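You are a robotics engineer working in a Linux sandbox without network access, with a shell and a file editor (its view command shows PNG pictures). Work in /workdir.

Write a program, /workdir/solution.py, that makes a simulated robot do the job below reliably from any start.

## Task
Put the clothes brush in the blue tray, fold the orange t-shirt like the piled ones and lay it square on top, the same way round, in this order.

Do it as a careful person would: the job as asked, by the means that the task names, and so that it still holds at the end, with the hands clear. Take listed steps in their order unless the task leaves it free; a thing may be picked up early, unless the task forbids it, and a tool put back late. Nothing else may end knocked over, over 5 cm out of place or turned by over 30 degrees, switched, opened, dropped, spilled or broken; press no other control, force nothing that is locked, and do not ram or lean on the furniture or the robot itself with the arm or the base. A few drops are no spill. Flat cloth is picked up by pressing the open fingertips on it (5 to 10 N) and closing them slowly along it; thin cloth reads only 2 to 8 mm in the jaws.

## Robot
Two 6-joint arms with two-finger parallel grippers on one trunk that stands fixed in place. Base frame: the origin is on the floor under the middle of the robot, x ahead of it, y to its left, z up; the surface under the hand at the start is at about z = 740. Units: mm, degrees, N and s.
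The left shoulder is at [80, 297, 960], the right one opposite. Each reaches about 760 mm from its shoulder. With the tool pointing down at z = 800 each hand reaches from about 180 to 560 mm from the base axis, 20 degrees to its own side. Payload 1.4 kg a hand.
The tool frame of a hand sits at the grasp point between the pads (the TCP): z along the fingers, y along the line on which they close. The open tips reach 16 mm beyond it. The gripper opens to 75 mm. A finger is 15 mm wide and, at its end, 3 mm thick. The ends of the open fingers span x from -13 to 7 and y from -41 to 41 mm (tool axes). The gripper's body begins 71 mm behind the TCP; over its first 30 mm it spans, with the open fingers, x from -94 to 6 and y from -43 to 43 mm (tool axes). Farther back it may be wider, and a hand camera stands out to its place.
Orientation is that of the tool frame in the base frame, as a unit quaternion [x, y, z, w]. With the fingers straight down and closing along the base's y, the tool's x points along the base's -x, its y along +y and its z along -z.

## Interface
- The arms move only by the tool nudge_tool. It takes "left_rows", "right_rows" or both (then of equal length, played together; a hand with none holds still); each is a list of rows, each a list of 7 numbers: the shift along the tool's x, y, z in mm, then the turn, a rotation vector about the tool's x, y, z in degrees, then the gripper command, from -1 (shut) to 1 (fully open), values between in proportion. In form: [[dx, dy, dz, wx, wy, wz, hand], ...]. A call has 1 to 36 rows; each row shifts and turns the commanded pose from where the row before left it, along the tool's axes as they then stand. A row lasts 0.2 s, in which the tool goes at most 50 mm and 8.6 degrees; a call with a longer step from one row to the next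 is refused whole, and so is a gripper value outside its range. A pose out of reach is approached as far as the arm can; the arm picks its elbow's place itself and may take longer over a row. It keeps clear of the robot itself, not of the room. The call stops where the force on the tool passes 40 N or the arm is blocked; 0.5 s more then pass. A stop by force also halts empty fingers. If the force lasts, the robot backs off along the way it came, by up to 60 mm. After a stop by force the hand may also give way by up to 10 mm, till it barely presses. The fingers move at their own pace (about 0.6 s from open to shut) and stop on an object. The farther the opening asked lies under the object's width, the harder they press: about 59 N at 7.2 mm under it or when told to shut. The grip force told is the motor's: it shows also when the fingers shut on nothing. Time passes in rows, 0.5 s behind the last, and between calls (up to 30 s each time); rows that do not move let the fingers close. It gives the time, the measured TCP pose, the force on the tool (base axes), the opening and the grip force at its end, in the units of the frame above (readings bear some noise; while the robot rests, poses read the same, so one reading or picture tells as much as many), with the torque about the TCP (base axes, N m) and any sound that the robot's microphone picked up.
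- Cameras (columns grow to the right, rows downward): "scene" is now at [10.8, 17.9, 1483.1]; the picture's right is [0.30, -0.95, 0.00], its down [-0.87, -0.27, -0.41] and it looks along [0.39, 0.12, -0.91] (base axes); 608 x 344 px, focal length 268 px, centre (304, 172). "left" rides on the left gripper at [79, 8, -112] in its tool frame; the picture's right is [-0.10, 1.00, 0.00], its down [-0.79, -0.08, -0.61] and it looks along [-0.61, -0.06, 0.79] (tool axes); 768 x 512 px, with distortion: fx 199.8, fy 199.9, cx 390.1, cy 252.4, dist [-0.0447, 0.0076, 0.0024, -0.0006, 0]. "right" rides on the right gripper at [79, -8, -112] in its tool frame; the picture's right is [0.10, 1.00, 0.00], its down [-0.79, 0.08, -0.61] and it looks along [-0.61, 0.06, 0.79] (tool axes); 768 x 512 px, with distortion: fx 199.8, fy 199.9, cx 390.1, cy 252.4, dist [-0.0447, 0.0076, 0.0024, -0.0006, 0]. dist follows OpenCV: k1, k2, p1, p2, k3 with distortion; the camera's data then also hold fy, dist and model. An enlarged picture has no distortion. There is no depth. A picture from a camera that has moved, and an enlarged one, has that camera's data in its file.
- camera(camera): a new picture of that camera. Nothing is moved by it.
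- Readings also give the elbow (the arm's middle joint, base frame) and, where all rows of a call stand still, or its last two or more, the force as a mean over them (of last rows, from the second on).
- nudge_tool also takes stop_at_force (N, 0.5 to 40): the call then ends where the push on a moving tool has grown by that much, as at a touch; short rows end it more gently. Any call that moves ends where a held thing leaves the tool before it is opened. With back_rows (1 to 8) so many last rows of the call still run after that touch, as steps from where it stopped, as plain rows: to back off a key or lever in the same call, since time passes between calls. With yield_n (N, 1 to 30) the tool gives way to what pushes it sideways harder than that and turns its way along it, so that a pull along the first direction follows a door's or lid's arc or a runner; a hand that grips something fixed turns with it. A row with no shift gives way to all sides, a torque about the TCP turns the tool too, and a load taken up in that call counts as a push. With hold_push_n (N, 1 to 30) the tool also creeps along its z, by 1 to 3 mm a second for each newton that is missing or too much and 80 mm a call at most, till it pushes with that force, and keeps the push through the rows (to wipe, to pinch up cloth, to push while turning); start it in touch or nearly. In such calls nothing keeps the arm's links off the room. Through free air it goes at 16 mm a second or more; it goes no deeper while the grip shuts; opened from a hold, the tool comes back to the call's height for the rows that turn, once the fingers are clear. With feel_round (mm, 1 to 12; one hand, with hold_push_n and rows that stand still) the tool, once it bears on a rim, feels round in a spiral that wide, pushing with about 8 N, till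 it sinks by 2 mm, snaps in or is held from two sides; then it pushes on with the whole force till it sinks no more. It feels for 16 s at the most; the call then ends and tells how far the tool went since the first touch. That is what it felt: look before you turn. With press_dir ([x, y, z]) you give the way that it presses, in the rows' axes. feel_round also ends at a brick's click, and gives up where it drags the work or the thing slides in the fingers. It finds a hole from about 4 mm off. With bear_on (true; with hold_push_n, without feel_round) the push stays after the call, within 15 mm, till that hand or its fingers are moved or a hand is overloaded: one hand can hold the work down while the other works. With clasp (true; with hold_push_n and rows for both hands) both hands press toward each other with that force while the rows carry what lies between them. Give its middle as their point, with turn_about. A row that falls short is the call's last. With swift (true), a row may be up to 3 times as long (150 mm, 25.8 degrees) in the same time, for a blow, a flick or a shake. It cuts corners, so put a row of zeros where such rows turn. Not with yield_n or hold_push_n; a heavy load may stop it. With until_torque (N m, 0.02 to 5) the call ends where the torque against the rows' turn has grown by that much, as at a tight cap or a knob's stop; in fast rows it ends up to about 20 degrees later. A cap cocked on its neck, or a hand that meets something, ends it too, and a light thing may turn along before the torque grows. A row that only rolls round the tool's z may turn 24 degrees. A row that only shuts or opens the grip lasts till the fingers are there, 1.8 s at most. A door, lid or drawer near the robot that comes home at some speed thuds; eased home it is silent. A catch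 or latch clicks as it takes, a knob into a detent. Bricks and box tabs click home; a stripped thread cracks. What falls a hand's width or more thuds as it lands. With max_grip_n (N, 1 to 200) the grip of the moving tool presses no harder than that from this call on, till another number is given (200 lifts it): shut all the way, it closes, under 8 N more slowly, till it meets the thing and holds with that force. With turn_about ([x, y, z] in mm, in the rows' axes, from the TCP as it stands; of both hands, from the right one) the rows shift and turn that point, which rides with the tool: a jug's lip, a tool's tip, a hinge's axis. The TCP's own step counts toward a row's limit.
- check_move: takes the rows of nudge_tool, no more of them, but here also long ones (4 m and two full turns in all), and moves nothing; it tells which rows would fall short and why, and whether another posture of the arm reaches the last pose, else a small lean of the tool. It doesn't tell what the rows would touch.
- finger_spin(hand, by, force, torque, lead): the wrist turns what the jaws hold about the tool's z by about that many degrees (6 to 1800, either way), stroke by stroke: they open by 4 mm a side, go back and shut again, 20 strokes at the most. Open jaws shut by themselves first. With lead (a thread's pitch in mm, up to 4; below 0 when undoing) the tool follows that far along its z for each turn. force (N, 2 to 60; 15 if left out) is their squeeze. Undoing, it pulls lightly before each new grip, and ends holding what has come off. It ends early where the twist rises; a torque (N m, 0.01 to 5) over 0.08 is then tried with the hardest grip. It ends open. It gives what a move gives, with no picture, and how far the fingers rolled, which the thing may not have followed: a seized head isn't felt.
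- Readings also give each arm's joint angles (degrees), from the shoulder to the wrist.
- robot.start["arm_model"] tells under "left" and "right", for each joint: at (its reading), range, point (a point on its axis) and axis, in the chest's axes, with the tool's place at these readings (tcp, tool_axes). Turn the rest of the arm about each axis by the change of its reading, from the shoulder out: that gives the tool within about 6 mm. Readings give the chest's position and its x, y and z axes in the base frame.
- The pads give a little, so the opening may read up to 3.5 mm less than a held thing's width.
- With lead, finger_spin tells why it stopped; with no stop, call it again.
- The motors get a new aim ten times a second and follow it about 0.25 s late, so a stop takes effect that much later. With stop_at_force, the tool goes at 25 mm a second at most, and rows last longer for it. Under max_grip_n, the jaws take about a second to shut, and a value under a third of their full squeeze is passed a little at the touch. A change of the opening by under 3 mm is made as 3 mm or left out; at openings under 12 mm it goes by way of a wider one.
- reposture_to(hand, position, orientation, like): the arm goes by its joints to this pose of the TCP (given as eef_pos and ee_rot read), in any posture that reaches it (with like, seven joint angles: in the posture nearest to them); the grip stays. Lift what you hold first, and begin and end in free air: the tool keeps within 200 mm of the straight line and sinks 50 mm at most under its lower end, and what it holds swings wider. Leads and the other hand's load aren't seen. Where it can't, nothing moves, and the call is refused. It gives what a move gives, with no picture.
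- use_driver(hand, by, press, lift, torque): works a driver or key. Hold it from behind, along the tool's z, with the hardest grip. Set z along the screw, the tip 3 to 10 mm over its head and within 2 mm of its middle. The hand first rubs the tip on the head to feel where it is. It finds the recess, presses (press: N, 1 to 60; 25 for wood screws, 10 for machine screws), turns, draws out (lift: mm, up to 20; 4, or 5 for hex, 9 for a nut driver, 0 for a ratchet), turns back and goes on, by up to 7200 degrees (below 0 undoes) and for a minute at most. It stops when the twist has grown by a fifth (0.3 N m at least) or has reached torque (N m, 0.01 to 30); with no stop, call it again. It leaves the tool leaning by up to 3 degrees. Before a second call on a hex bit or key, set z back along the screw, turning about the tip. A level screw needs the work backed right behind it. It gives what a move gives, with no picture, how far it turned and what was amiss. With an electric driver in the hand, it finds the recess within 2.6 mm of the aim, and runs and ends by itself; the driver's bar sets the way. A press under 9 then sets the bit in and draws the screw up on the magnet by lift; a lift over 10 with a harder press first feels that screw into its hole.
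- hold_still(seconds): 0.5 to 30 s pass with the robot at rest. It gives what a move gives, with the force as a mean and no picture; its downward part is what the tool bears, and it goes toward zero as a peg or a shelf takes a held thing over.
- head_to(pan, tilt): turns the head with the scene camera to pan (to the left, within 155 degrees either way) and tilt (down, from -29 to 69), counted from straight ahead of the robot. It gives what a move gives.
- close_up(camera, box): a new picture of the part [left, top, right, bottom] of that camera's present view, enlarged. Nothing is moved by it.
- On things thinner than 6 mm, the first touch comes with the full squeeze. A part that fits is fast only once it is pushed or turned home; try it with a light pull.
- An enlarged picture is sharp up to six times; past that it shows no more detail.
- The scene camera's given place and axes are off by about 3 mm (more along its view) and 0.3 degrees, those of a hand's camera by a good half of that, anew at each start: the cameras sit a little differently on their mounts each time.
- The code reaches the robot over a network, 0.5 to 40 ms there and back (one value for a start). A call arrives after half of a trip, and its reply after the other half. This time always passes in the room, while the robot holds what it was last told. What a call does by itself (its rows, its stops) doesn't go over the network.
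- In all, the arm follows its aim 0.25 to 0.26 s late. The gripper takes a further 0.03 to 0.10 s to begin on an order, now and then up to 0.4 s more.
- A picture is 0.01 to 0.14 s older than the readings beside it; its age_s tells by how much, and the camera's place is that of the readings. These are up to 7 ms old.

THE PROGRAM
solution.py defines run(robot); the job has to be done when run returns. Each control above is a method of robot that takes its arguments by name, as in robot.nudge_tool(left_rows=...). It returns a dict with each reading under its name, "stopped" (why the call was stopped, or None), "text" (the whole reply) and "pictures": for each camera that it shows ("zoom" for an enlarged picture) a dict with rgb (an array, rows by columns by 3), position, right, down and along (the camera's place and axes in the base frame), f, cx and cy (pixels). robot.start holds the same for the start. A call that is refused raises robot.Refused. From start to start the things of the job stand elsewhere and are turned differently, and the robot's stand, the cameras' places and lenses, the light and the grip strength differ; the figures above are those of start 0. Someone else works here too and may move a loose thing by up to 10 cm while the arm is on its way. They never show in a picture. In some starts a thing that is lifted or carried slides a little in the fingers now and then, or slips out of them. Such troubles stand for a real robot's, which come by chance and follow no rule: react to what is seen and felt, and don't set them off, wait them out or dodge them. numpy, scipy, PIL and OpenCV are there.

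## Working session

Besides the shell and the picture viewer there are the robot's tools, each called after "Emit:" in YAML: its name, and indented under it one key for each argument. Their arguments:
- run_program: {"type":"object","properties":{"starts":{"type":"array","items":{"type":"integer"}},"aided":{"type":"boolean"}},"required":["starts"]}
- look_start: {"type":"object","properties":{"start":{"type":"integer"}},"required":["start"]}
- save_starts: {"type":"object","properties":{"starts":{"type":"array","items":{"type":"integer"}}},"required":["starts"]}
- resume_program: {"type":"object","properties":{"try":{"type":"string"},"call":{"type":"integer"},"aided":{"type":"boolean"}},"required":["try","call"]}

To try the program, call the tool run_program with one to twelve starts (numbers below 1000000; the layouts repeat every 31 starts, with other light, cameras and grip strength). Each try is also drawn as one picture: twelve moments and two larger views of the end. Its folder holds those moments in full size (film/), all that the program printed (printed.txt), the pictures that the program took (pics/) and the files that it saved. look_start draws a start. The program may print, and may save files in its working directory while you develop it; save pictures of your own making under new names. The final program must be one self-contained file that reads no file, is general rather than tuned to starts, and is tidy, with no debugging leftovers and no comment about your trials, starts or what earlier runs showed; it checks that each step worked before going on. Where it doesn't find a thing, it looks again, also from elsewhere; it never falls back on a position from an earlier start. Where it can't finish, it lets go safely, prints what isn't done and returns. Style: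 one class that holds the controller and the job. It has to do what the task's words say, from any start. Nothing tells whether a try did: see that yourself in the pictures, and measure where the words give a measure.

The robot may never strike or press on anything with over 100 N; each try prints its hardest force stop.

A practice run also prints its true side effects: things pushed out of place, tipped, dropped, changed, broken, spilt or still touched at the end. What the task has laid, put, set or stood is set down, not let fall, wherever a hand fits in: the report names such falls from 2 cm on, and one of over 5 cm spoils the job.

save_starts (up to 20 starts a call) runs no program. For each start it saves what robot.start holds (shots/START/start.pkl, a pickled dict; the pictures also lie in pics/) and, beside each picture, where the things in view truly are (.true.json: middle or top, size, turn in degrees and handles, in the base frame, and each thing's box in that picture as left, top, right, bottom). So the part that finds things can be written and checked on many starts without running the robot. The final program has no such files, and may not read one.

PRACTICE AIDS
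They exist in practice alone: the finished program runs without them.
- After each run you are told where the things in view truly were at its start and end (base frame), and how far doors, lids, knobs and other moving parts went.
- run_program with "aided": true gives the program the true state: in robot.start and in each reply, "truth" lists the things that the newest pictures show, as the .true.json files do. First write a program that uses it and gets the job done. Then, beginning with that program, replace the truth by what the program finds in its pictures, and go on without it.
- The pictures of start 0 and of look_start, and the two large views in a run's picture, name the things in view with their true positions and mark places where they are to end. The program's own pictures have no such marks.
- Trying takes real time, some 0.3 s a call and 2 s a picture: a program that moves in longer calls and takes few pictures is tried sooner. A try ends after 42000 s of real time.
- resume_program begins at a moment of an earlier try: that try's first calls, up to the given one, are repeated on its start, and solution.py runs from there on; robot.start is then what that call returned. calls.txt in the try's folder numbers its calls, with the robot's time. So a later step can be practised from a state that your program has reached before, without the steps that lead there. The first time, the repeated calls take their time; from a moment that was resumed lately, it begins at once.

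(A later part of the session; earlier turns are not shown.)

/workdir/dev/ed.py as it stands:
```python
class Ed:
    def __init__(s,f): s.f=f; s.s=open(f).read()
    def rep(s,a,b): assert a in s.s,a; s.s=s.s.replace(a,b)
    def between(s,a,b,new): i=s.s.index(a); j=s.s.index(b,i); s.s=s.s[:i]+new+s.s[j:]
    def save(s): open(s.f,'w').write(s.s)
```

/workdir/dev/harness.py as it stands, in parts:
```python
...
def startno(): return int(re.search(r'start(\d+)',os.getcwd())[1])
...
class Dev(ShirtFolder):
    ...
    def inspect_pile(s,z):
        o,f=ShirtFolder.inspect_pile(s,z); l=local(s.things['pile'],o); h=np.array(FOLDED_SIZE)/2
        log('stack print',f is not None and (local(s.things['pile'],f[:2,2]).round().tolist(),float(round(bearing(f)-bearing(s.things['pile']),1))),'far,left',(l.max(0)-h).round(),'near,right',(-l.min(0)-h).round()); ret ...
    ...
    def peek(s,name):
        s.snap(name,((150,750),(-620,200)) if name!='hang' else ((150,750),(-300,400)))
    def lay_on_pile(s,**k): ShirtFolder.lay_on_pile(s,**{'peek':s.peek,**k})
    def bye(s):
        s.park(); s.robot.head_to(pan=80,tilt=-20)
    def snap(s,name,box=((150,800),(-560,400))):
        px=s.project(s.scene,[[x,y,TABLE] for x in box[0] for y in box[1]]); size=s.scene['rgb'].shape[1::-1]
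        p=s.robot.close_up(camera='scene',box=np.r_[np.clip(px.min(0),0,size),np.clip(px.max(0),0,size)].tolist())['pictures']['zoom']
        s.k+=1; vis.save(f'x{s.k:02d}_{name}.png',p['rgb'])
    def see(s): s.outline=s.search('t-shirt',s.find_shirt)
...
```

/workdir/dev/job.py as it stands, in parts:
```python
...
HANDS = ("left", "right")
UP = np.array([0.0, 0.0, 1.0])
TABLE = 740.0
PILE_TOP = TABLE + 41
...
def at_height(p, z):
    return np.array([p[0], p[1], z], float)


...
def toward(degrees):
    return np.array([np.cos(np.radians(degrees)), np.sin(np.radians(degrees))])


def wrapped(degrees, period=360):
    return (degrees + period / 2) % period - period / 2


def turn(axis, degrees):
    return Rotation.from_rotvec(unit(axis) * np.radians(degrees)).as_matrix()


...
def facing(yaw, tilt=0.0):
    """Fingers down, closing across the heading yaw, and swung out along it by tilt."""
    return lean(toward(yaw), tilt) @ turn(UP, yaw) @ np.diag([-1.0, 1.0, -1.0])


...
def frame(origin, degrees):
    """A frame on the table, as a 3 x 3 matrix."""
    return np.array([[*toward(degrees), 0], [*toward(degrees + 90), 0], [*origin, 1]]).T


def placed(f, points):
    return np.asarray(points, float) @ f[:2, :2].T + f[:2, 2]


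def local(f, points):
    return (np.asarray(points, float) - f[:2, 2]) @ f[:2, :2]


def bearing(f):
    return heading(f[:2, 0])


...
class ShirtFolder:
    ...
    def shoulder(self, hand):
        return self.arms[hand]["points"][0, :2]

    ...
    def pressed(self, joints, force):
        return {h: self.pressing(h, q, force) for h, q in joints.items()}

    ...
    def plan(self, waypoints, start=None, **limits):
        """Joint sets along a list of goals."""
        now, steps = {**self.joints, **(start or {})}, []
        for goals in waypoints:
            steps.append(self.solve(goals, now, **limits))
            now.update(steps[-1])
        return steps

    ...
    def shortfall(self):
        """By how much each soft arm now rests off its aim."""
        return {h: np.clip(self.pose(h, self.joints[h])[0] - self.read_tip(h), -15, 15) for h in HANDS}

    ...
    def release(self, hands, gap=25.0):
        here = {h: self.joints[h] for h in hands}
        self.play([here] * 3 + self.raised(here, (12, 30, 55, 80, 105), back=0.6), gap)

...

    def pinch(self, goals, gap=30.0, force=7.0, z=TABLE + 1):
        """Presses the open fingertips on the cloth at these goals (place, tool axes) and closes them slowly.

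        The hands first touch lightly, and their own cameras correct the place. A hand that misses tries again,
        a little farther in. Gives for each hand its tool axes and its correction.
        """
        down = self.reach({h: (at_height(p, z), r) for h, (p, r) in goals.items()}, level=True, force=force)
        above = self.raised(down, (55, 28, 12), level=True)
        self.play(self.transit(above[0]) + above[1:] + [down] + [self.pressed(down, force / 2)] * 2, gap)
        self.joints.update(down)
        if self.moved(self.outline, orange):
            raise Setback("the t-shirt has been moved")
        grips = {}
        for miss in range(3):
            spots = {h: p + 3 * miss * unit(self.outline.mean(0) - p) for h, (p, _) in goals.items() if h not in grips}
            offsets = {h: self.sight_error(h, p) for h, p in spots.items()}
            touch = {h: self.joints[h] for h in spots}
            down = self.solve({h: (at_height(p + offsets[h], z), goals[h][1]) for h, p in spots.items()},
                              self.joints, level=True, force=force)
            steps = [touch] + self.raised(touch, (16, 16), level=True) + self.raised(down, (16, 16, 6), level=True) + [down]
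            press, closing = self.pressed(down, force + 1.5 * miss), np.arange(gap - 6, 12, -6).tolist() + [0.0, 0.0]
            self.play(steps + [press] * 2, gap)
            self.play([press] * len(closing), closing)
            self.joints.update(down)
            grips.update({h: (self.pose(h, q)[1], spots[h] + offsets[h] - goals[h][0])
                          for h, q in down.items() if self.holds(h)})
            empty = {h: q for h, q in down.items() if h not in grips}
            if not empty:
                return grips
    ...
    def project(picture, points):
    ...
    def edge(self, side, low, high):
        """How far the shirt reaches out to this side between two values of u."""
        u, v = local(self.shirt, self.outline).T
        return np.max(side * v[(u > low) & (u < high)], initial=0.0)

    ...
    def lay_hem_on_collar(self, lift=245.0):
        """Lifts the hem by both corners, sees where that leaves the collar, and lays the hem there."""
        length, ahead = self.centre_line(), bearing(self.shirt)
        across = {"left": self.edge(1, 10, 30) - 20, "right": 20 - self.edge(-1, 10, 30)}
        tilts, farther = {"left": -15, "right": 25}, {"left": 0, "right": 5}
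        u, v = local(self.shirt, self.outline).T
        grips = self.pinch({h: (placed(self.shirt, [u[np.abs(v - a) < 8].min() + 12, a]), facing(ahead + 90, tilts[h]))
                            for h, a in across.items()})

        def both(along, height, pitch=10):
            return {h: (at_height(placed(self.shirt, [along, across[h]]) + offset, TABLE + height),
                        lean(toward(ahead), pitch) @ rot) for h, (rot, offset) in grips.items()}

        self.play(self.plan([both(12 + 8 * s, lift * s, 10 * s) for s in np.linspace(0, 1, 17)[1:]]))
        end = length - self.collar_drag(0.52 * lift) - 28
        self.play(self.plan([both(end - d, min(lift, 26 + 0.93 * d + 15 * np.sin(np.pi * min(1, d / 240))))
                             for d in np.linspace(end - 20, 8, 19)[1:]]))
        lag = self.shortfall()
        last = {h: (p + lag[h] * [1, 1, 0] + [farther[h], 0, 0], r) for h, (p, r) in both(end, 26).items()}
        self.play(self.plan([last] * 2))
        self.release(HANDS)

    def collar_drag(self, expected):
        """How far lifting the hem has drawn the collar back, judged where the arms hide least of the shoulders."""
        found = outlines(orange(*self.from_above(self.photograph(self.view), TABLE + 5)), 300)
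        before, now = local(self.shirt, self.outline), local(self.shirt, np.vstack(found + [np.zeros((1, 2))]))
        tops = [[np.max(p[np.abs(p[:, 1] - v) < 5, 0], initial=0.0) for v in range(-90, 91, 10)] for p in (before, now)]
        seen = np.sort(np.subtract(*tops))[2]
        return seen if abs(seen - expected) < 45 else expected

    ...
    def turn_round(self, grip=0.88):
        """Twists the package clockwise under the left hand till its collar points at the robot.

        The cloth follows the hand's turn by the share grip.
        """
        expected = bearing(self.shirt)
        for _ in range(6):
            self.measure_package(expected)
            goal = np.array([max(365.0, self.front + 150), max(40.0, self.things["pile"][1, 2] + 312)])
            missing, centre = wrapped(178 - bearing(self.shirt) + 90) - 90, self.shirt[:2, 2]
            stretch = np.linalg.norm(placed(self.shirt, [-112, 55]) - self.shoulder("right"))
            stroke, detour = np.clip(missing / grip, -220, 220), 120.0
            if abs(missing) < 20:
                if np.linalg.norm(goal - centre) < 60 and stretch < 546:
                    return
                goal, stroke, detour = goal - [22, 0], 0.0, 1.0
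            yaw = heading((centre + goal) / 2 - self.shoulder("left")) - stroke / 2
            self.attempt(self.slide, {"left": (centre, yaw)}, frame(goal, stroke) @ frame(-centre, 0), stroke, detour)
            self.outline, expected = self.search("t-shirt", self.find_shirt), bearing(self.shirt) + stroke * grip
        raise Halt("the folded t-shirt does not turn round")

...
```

View /workdir/dev/t.png

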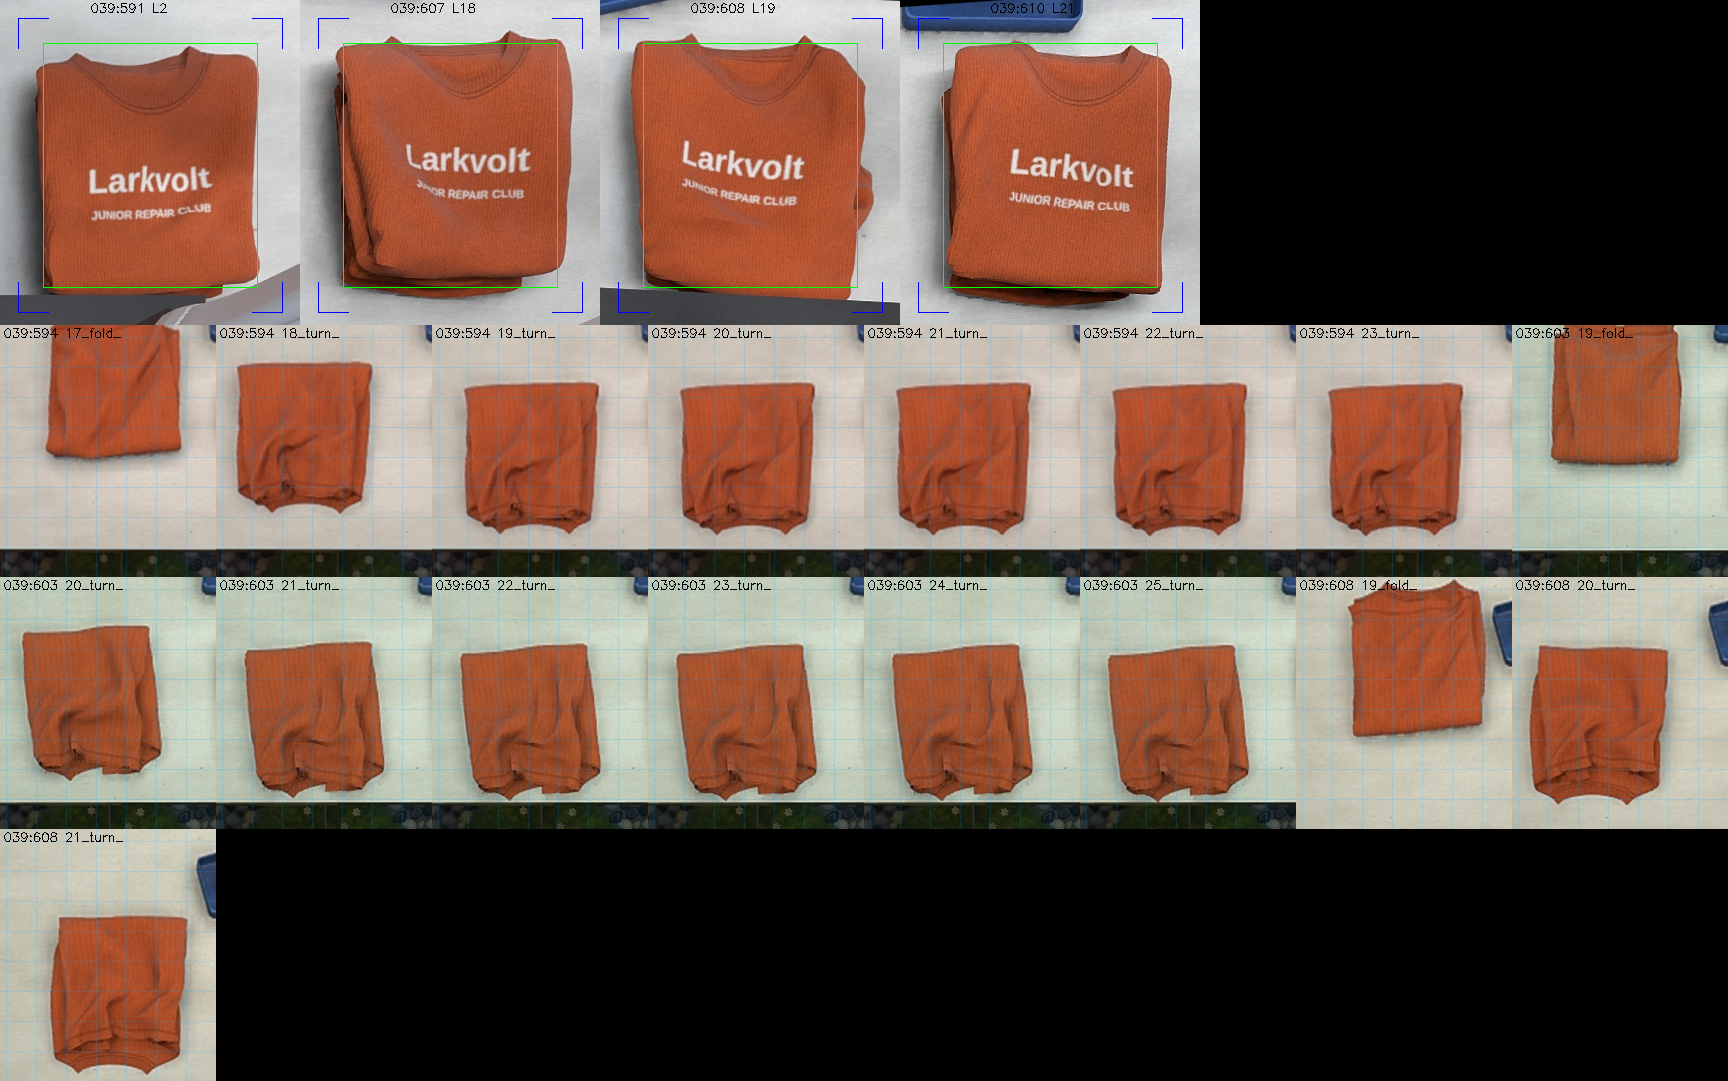

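```bash
cd /workdir/dev; for s in 591 607 608 610; do echo "== $s"; sed -n '/MARK turned/,$p' ../runs/039_start$s/log.txt | grep -E "pinch|lay_on|sight|let_go|release" | sed -e 's/\. / /g; s/  */ /g; s/\[[0-9.]*\/[0-9]*\]//; s/F\[[^]]*\]//g' | grep -v "w4[45].*w4[45]" | cut -c1-130; done; grep -E "^shirt|SETB" ../runs/039_start608/log.txt | sed -e 's/\. / /g; s/  */ /g; s/, /,/g'; python row.py 039 607,608 'fold_side$,move_shirt$,held,top' 170 760 -100 400 0.72 5
```

```text
== 591
sight left [487 115.] [-3 10.]
sight right [485 -6.] [-1 1.]
86  pinch stopped in row 5 (right hand): the held thing left the tool; the commanded pose is now the measured one | l [486 117 754
SETBACK lay_on_pile stopped in row 5 (right hand): the held thing left the tool; the commanded pose is now the measured one
87  let_go | l [487 115 755] z[-0 -0.61 -0.79]  w6.4
88  let_go | r [480 -1 754] z[-0.03 0.47 -0.88]  w7.4
89  release | l [479 156 834] z[-0.03 -0.59 -0.81]  w59.6 | r [475 -29 835] z[-0.05 0.45 -0.89]  w59.5
sight left [471 118.] [-3 11.]
sight right [471 -1.] [-2 3.]
100  pinch | l [467 124 751] z[-0 -0.6 -0.8]  w6.0 | r [466 3 748] z[-0.04 0.45 -0.89]  w8.2
101  lay_on_pile | l [ 429 -346 1023] z[ 0.3 -0.93 -0.2 ]  w4.5 | r [ 434 -478 1024] z[ 0.35 0.24 -0.91]  w7.9
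102  lay_on_pile | l [ 227 -350 815] z[ 0.05 -0.7 -0.71]  w4.5 | r [ 226 -483 808] z[-0.01 0.42 -0.91]  w7.9
104  lay_on_pile | l [ 191 -339 809] z[-0.52 -0.71 -0.47]  w34.6 | r [ 188 -500 800] z[-0.5 0.37 -0.78]  w34.9
105  release | l [ 217 -288 853] z[-0.54 -0.68 -0.49]  w34.5 | r [ 215 -524 880] z[-0.41 0.21 -0.89]  w34.9
== 607
sight left [505 104.] [-6 9.]
sight right [487 -20.] [-11 -2.]
86  pinch | l [494 112 746] z[-0.1 -0.57 -0.81]  w6.1 | r [475 -20 752] z[-0.01 0.47 -0.88]  w7.1
87  lay_on_pile | l [ 482 -324 1031] z[ 0.38 -0.91 -0.14]  w3.1 | r [ 487 -463 1032] z[ 0.4 0.24 -0.88]  w6.5
88  lay_on_pile | l [ 271 -337 811] z[ 0.09 -0.69 -0.71]  w3.1 | r [ 275 -480 810] z[-0.07 0.43 -0.9 ]  w6.3
90  lay_on_pile | l [ 229 -317 787] z[ 0.04 -0.59 -0.8 ]  w35.1 | r [ 237 -501 798] z[-0.08 0.43 -0.9 ]  w35.5
91  release | l [ 224 -286 875] z[ 0.04 -0.6 -0.8 ]  w35.1 | r [ 238 -528 886] z[-0.07 0.41 -0.91]  w35.5
== 608
sight left [457 120.] [2 7.]
sight right [460 -1.] [-5 -2.]
116  pinch | l [448 122 753] z[-0.03 -0.6 -0.8 ]  w6.2 | r [451 -2 746] z[-0.03 0.29 -0.96]  w6.2
117  lay_on_pile | l [ 442 -195 1048] z[ 0.21 -0.79 -0.57]  w4.9 | r [ 439 -322 1041] z[ 0.21 0.26 -0.94]  w6.1
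118  lay_on_pile | l [ 220 -220 826] z[-0 -0.63 -0.78]  w4.9 | r [ 217 -333 809] z[-0.02 0.31 -0.95]  w6.1
120  lay_on_pile | l [ 180 -190 795] z[-0.71 -0.4 -0.59]  w35.0 | r [ 186 -353 808] z[-0.66 0.25 -0.7 ]  w35.0
121  release | l [ 238 -189 846] z[-0.65 -0.49 -0.58]  w35.0 | r [ 219 -374 875] z[-0.61 0.16 -0.78]  w35.1
== 610
sight left [509 95.] [-5 8.]
sight right [483 -26.] [-4 -4.]
94  pinch | l [501 99 755] z[-0.12 -0.58 -0.8 ]  w6.7 | r [474 -27 747] z[-0 0.46 -0.89]  w7.8
95  lay_on_pile | l [ 503 -282 1039] z[ 0.34 -0.91 -0.23]  w3.2 | r [ 497 -421 1036] z[ 0.38 0.31 -0.87]  w7.0
96  lay_on_pile | l [ 288 -281 812] z[-0.03 -0.6 -0.8 ]  w3.2 | r [ 279 -411 809] z[-0.04 0.45 -0.89]  w7.0
98  lay_on_pile | l [ 255 -263 802] z[-0.01 -0.62 -0.79]  w35.1 | r [ 236 -427 794] z[-0.05 0.45 -0.89]  w34.8
99  release | l [ 248 -217 879] z[-0.03 -0.57 -0.82]  w35.1 | r [ 238 -454 889] z[-0.05 0.45 -0.89]  w34.8
SETBACK flip the pinch missed the cloth
shirt [195 233.] 2.4 L [174,174,175,175,176,239,275,202,131] R [183,182,182,181,182,239,275,209,138]
shirt [190 238.] 2.2 L [113,112,114,118,133,234,221,168,112] R [182,182,182,182,181,239,274,211,142]
shirt [186 236.] 3.2 L [114,113,114,115,116,112,107,111,110] R [179,180,182,183,183,239,274,215,141]
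shirt [175 238.] 2.2 L [112,112,113,115,117,114,107,106,107] R [91,92,97,124,188,245,223,168,113]
shirt [171 241.] 0.9 L [0,111,114,116,119,118,106,106,103] R [59,93,92,91,90,91,104,103,103]
shirt [247 86.] -1.2 L [103,105,106,107,109,106,99,100,100] R [104,105,104,101,98,103,107,104,101]
```

View /workdir/dev/t.png

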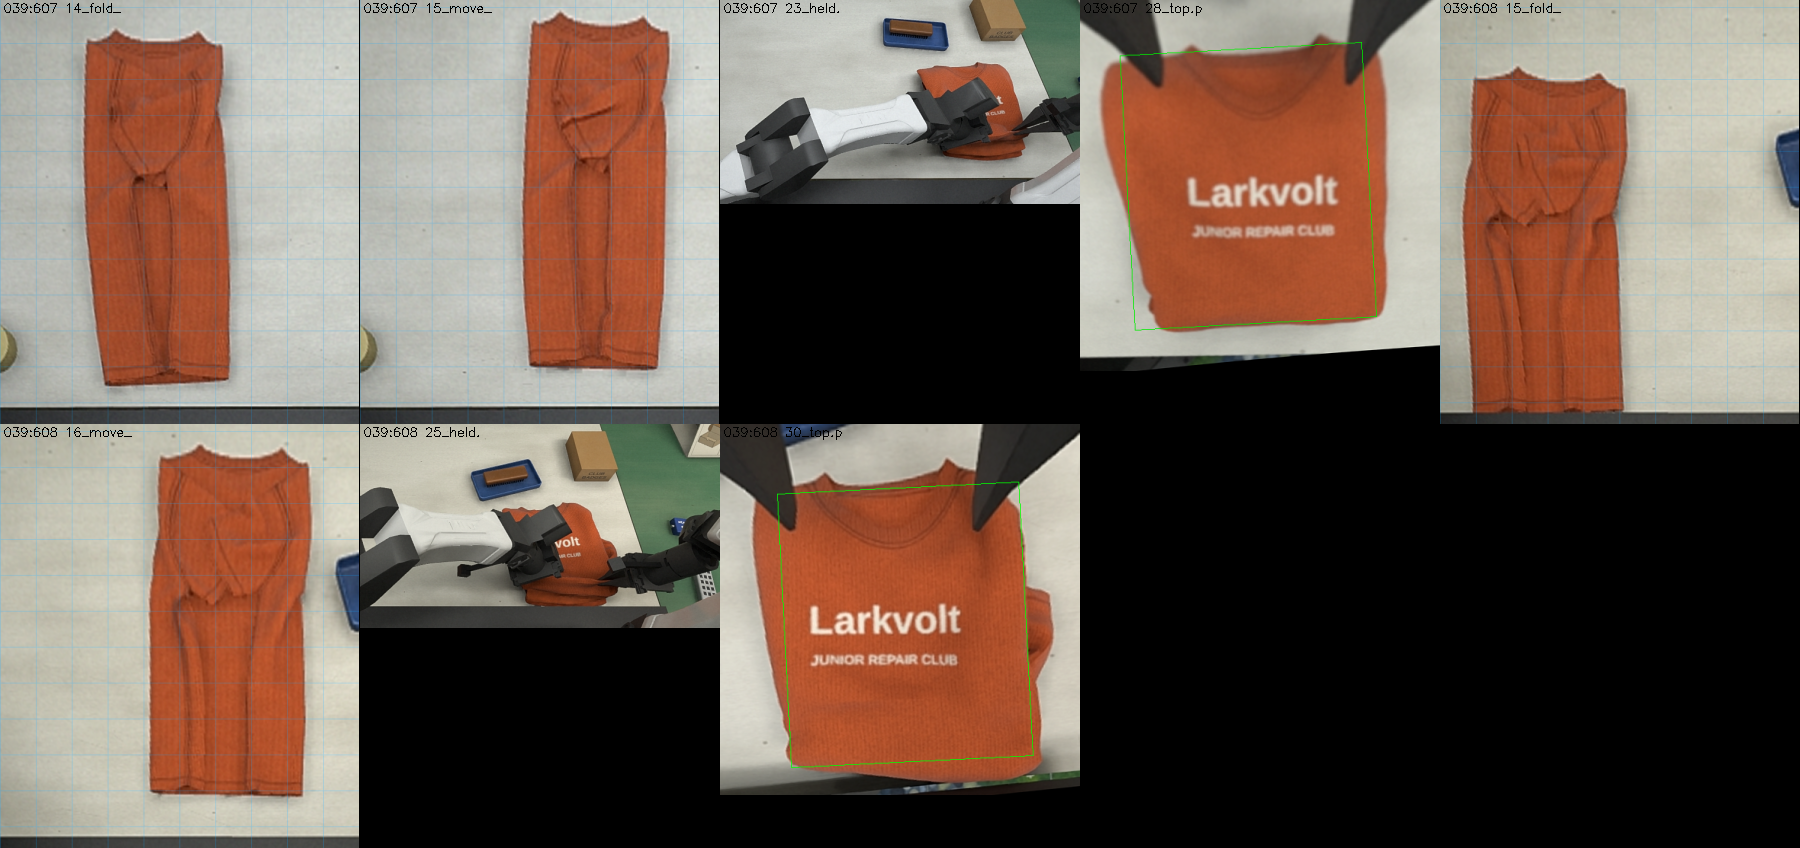

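```bash
cd /workdir/dev; grep MARK ../runs/039_start6{07,08,10}/log.txt ../runs/039_start59*/log.txt ../runs/039_start603/log.txt | grep -E "half|turned" | cut -d/ -f3- | tr '\n' ' '; python - <<'E'
from ed import Ed
e=Ed('harness.py')
e.rep("    def bye(s):","""    def film(s,cuts):
        '''splits the 17-step lay and takes side pictures'''
        play=s.play
        def shot():
            s.k+=1; p=s.robot.camera(camera='left')['pictures']['left']; P=s.things['pile']
            U,Z=np.meshgrid(np.arange(240,-130,-1.),np.arange(1060,740,-1.))
            px=s.project(p,np.concatenate([placed(P,np.stack([U,U*0+85],-1)),Z[...,None]],-1)).astype(np.float32)-.5
            im=cv2.remap(p['rgb'],px[...,0],px[...,1],cv2.INTER_LINEAR); cv2.rectangle(im,(240-122,1060-781),(240+122,319),(0,255,0))
            vis.save(f'x{s.k:02d}_side.png',im); s.snap('back',((200,700),(P[1,2]-230,P[1,2]+170)))
        def p(steps,gaps=None):
            if len(steps)==17 and gaps is None and traceback.extract_stack()[-2].name=='lay_on_pile':
                for a,b in zip([0]+cuts,cuts+[17]): play(steps[a:b]); b<17 and shot()
            else: play(steps,gaps)
        s.play=p
    def bye(s):""")
e.save()
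E
cat > ../solution.py <<'E'
import sys; sys.path.insert(0,'/workdir/dev')
from harness import *
def run(robot):
    st=startno()
    c=Dev(robot,(f'039_start{st}','turned')); c.see(); c.film([1,3,5,7,9])
    c.lay_on_pile(); c.inspect_pile(PILE_TOP+12)
E
```

```text
039_start607/log.txt:MARK half 73 039_start607/log.txt:MARK turned 79 039_start608/log.txt:MARK half 99 039_start608/log.txt:MARK turned 109 039_start610/log.txt:MARK half 81 039_start610/log.txt:MARK turned 87 039_start591/log.txt:MARK half 73 039_start591/log.txt:MARK turned 79 039_start591/log.txt:MARK half 93 039_start591/log.txt:MARK turned 93 039_start594/log.txt:MARK half 69 039_start603/log.txt:MARK half 87 
```

Emit:
resume_program:
  try: "039_start608"
  call: 109

```text
start 608: the program crashed; ended at 266 s after 7 calls; force stops 0; side effects: club tee is still touched; picture: runs/040_start608/film.png
truly, at the start (base frame, mm): clothes brush middle [316.0, -86.0, 757.0], turned -172.0 degrees; tee tray top [542.0, -168.0, 744.0], turned -74.0 degrees; orange t-shirt middle [454.0, 240.0, 742.0], its own corners (two of the hem, then the upper outer ends) [[204.0, 45.0, 742.0], [185.0, 409.0, 743.0], [567.0, 521.0, 743.0], [595.0, -27.0, 743.0]], the middle of its top edge [678.0, 252.0, 742.0], 100% lying open; folded club shirt middle [306.0, -269.0, 771.0], turned -87.0 degrees; folded club shirt middle [305.0, -276.0, 750.0], turned -90.0 degrees; blue tray middle [542.0, -168.0, 751.0], turned -74.0 degrees; paper tape roll middle [224.0, 560.0, 752.0], turned -90.0 degrees
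truly, at the end (base frame, mm): clothes brush middle [545.0, -165.0, 761.0], turned 102.0 degrees; tee tray top [542.0, -168.0, 744.0], turned -74.0 degrees; orange t-shirt middle [362.0, 61.0, 751.0], its own corners (two of the hem, then the upper outer ends) [[253.0, 81.0, 744.0], [272.0, -16.0, 759.0], [345.0, 99.0, 745.0], [323.0, 33.0, 749.0]], the middle of its top edge [231.0, 71.0, 742.0], 28% lying open; blue tray middle [542.0, -168.0, 751.0], turned -74.0 degrees; folded club shirt middle [306.0, -269.0, 771.0], turned -87.0 degrees; folded club shirt middle [305.0, -276.0, 750.0], turned -90.0 degrees; badge carton middle [614.0, -420.0, 770.0], turned -90.0 degrees
truly, parts that move: mailer left inner wall turns from 90 (shut) to 0 (open) degrees: 0 at the start, 0 to 0 on the way, 0 at the end; mailer left wall top turns from 90 (shut) to 0 (open) degrees: 0 at the start, 0 to 0 on the way, 0 at the end; mailer left outer wall turns from 90 (shut) to 0 (open) degrees: -0 at the start, -0 to -0 on the way, -0 at the end; mailer left back ear turns from 90 (shut) to 0 (open) degrees: 0 at the start, 0 to 0 on the way, 0 at the end; mailer left lid wing turns from 90 (shut) to 0 (open) degrees: 0 at the start, 0 to 0 on the way, 0 at the end; mailer back wall turns from 90 (shut) to 0 (open) degrees: -0 at the start, -0 to -0 on the way, -0 at the end
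Traceback (most recent call last):
  File "solution.py", line 6, in run
    c.lay_on_pile(); c.inspect_pile(PILE_TOP+12)
    ~~~~~~~~~~~~~^^
  File "/workdir/dev/harness.py", line 114, in lay_on_pile
    def lay_on_pile(s,**k): ShirtFolder.lay_on_pile(s,**{'peek':s.peek,**k})
                            ~~~~~~~~~~~~~~~~~~~~~~~^^^^^^^^^^^^^^^^^^^^^^^^^
  File "/workdir/dev/job.py", line 877, in lay_on_pile
    grips = self.pinch({h: (p, facing(ahead - 90, tilts[h])) for h, p in spots.items()}, gap, 8.0, TABLE + 5)
  File "/workdir/dev/job.py", line 451, in pinch
    self.play([press] * len(closing), closing)
    ~~~~~~~~~^^^^^^^^^^^^^^^^^^^^^^^^^^^^^^^^^
  File "/workdir/dev/harness.py", line 127, in p
    else: play(steps,gaps)
          ~~~~^^^^^^^^^^^^
  File "/workdir/dev/job.py", line 390, in play
    raise Setback(self.state["stopped"])
job.Setback: stopped in row 4 (left hand): the held thing left the tool; the commanded pose is now the measured one
```

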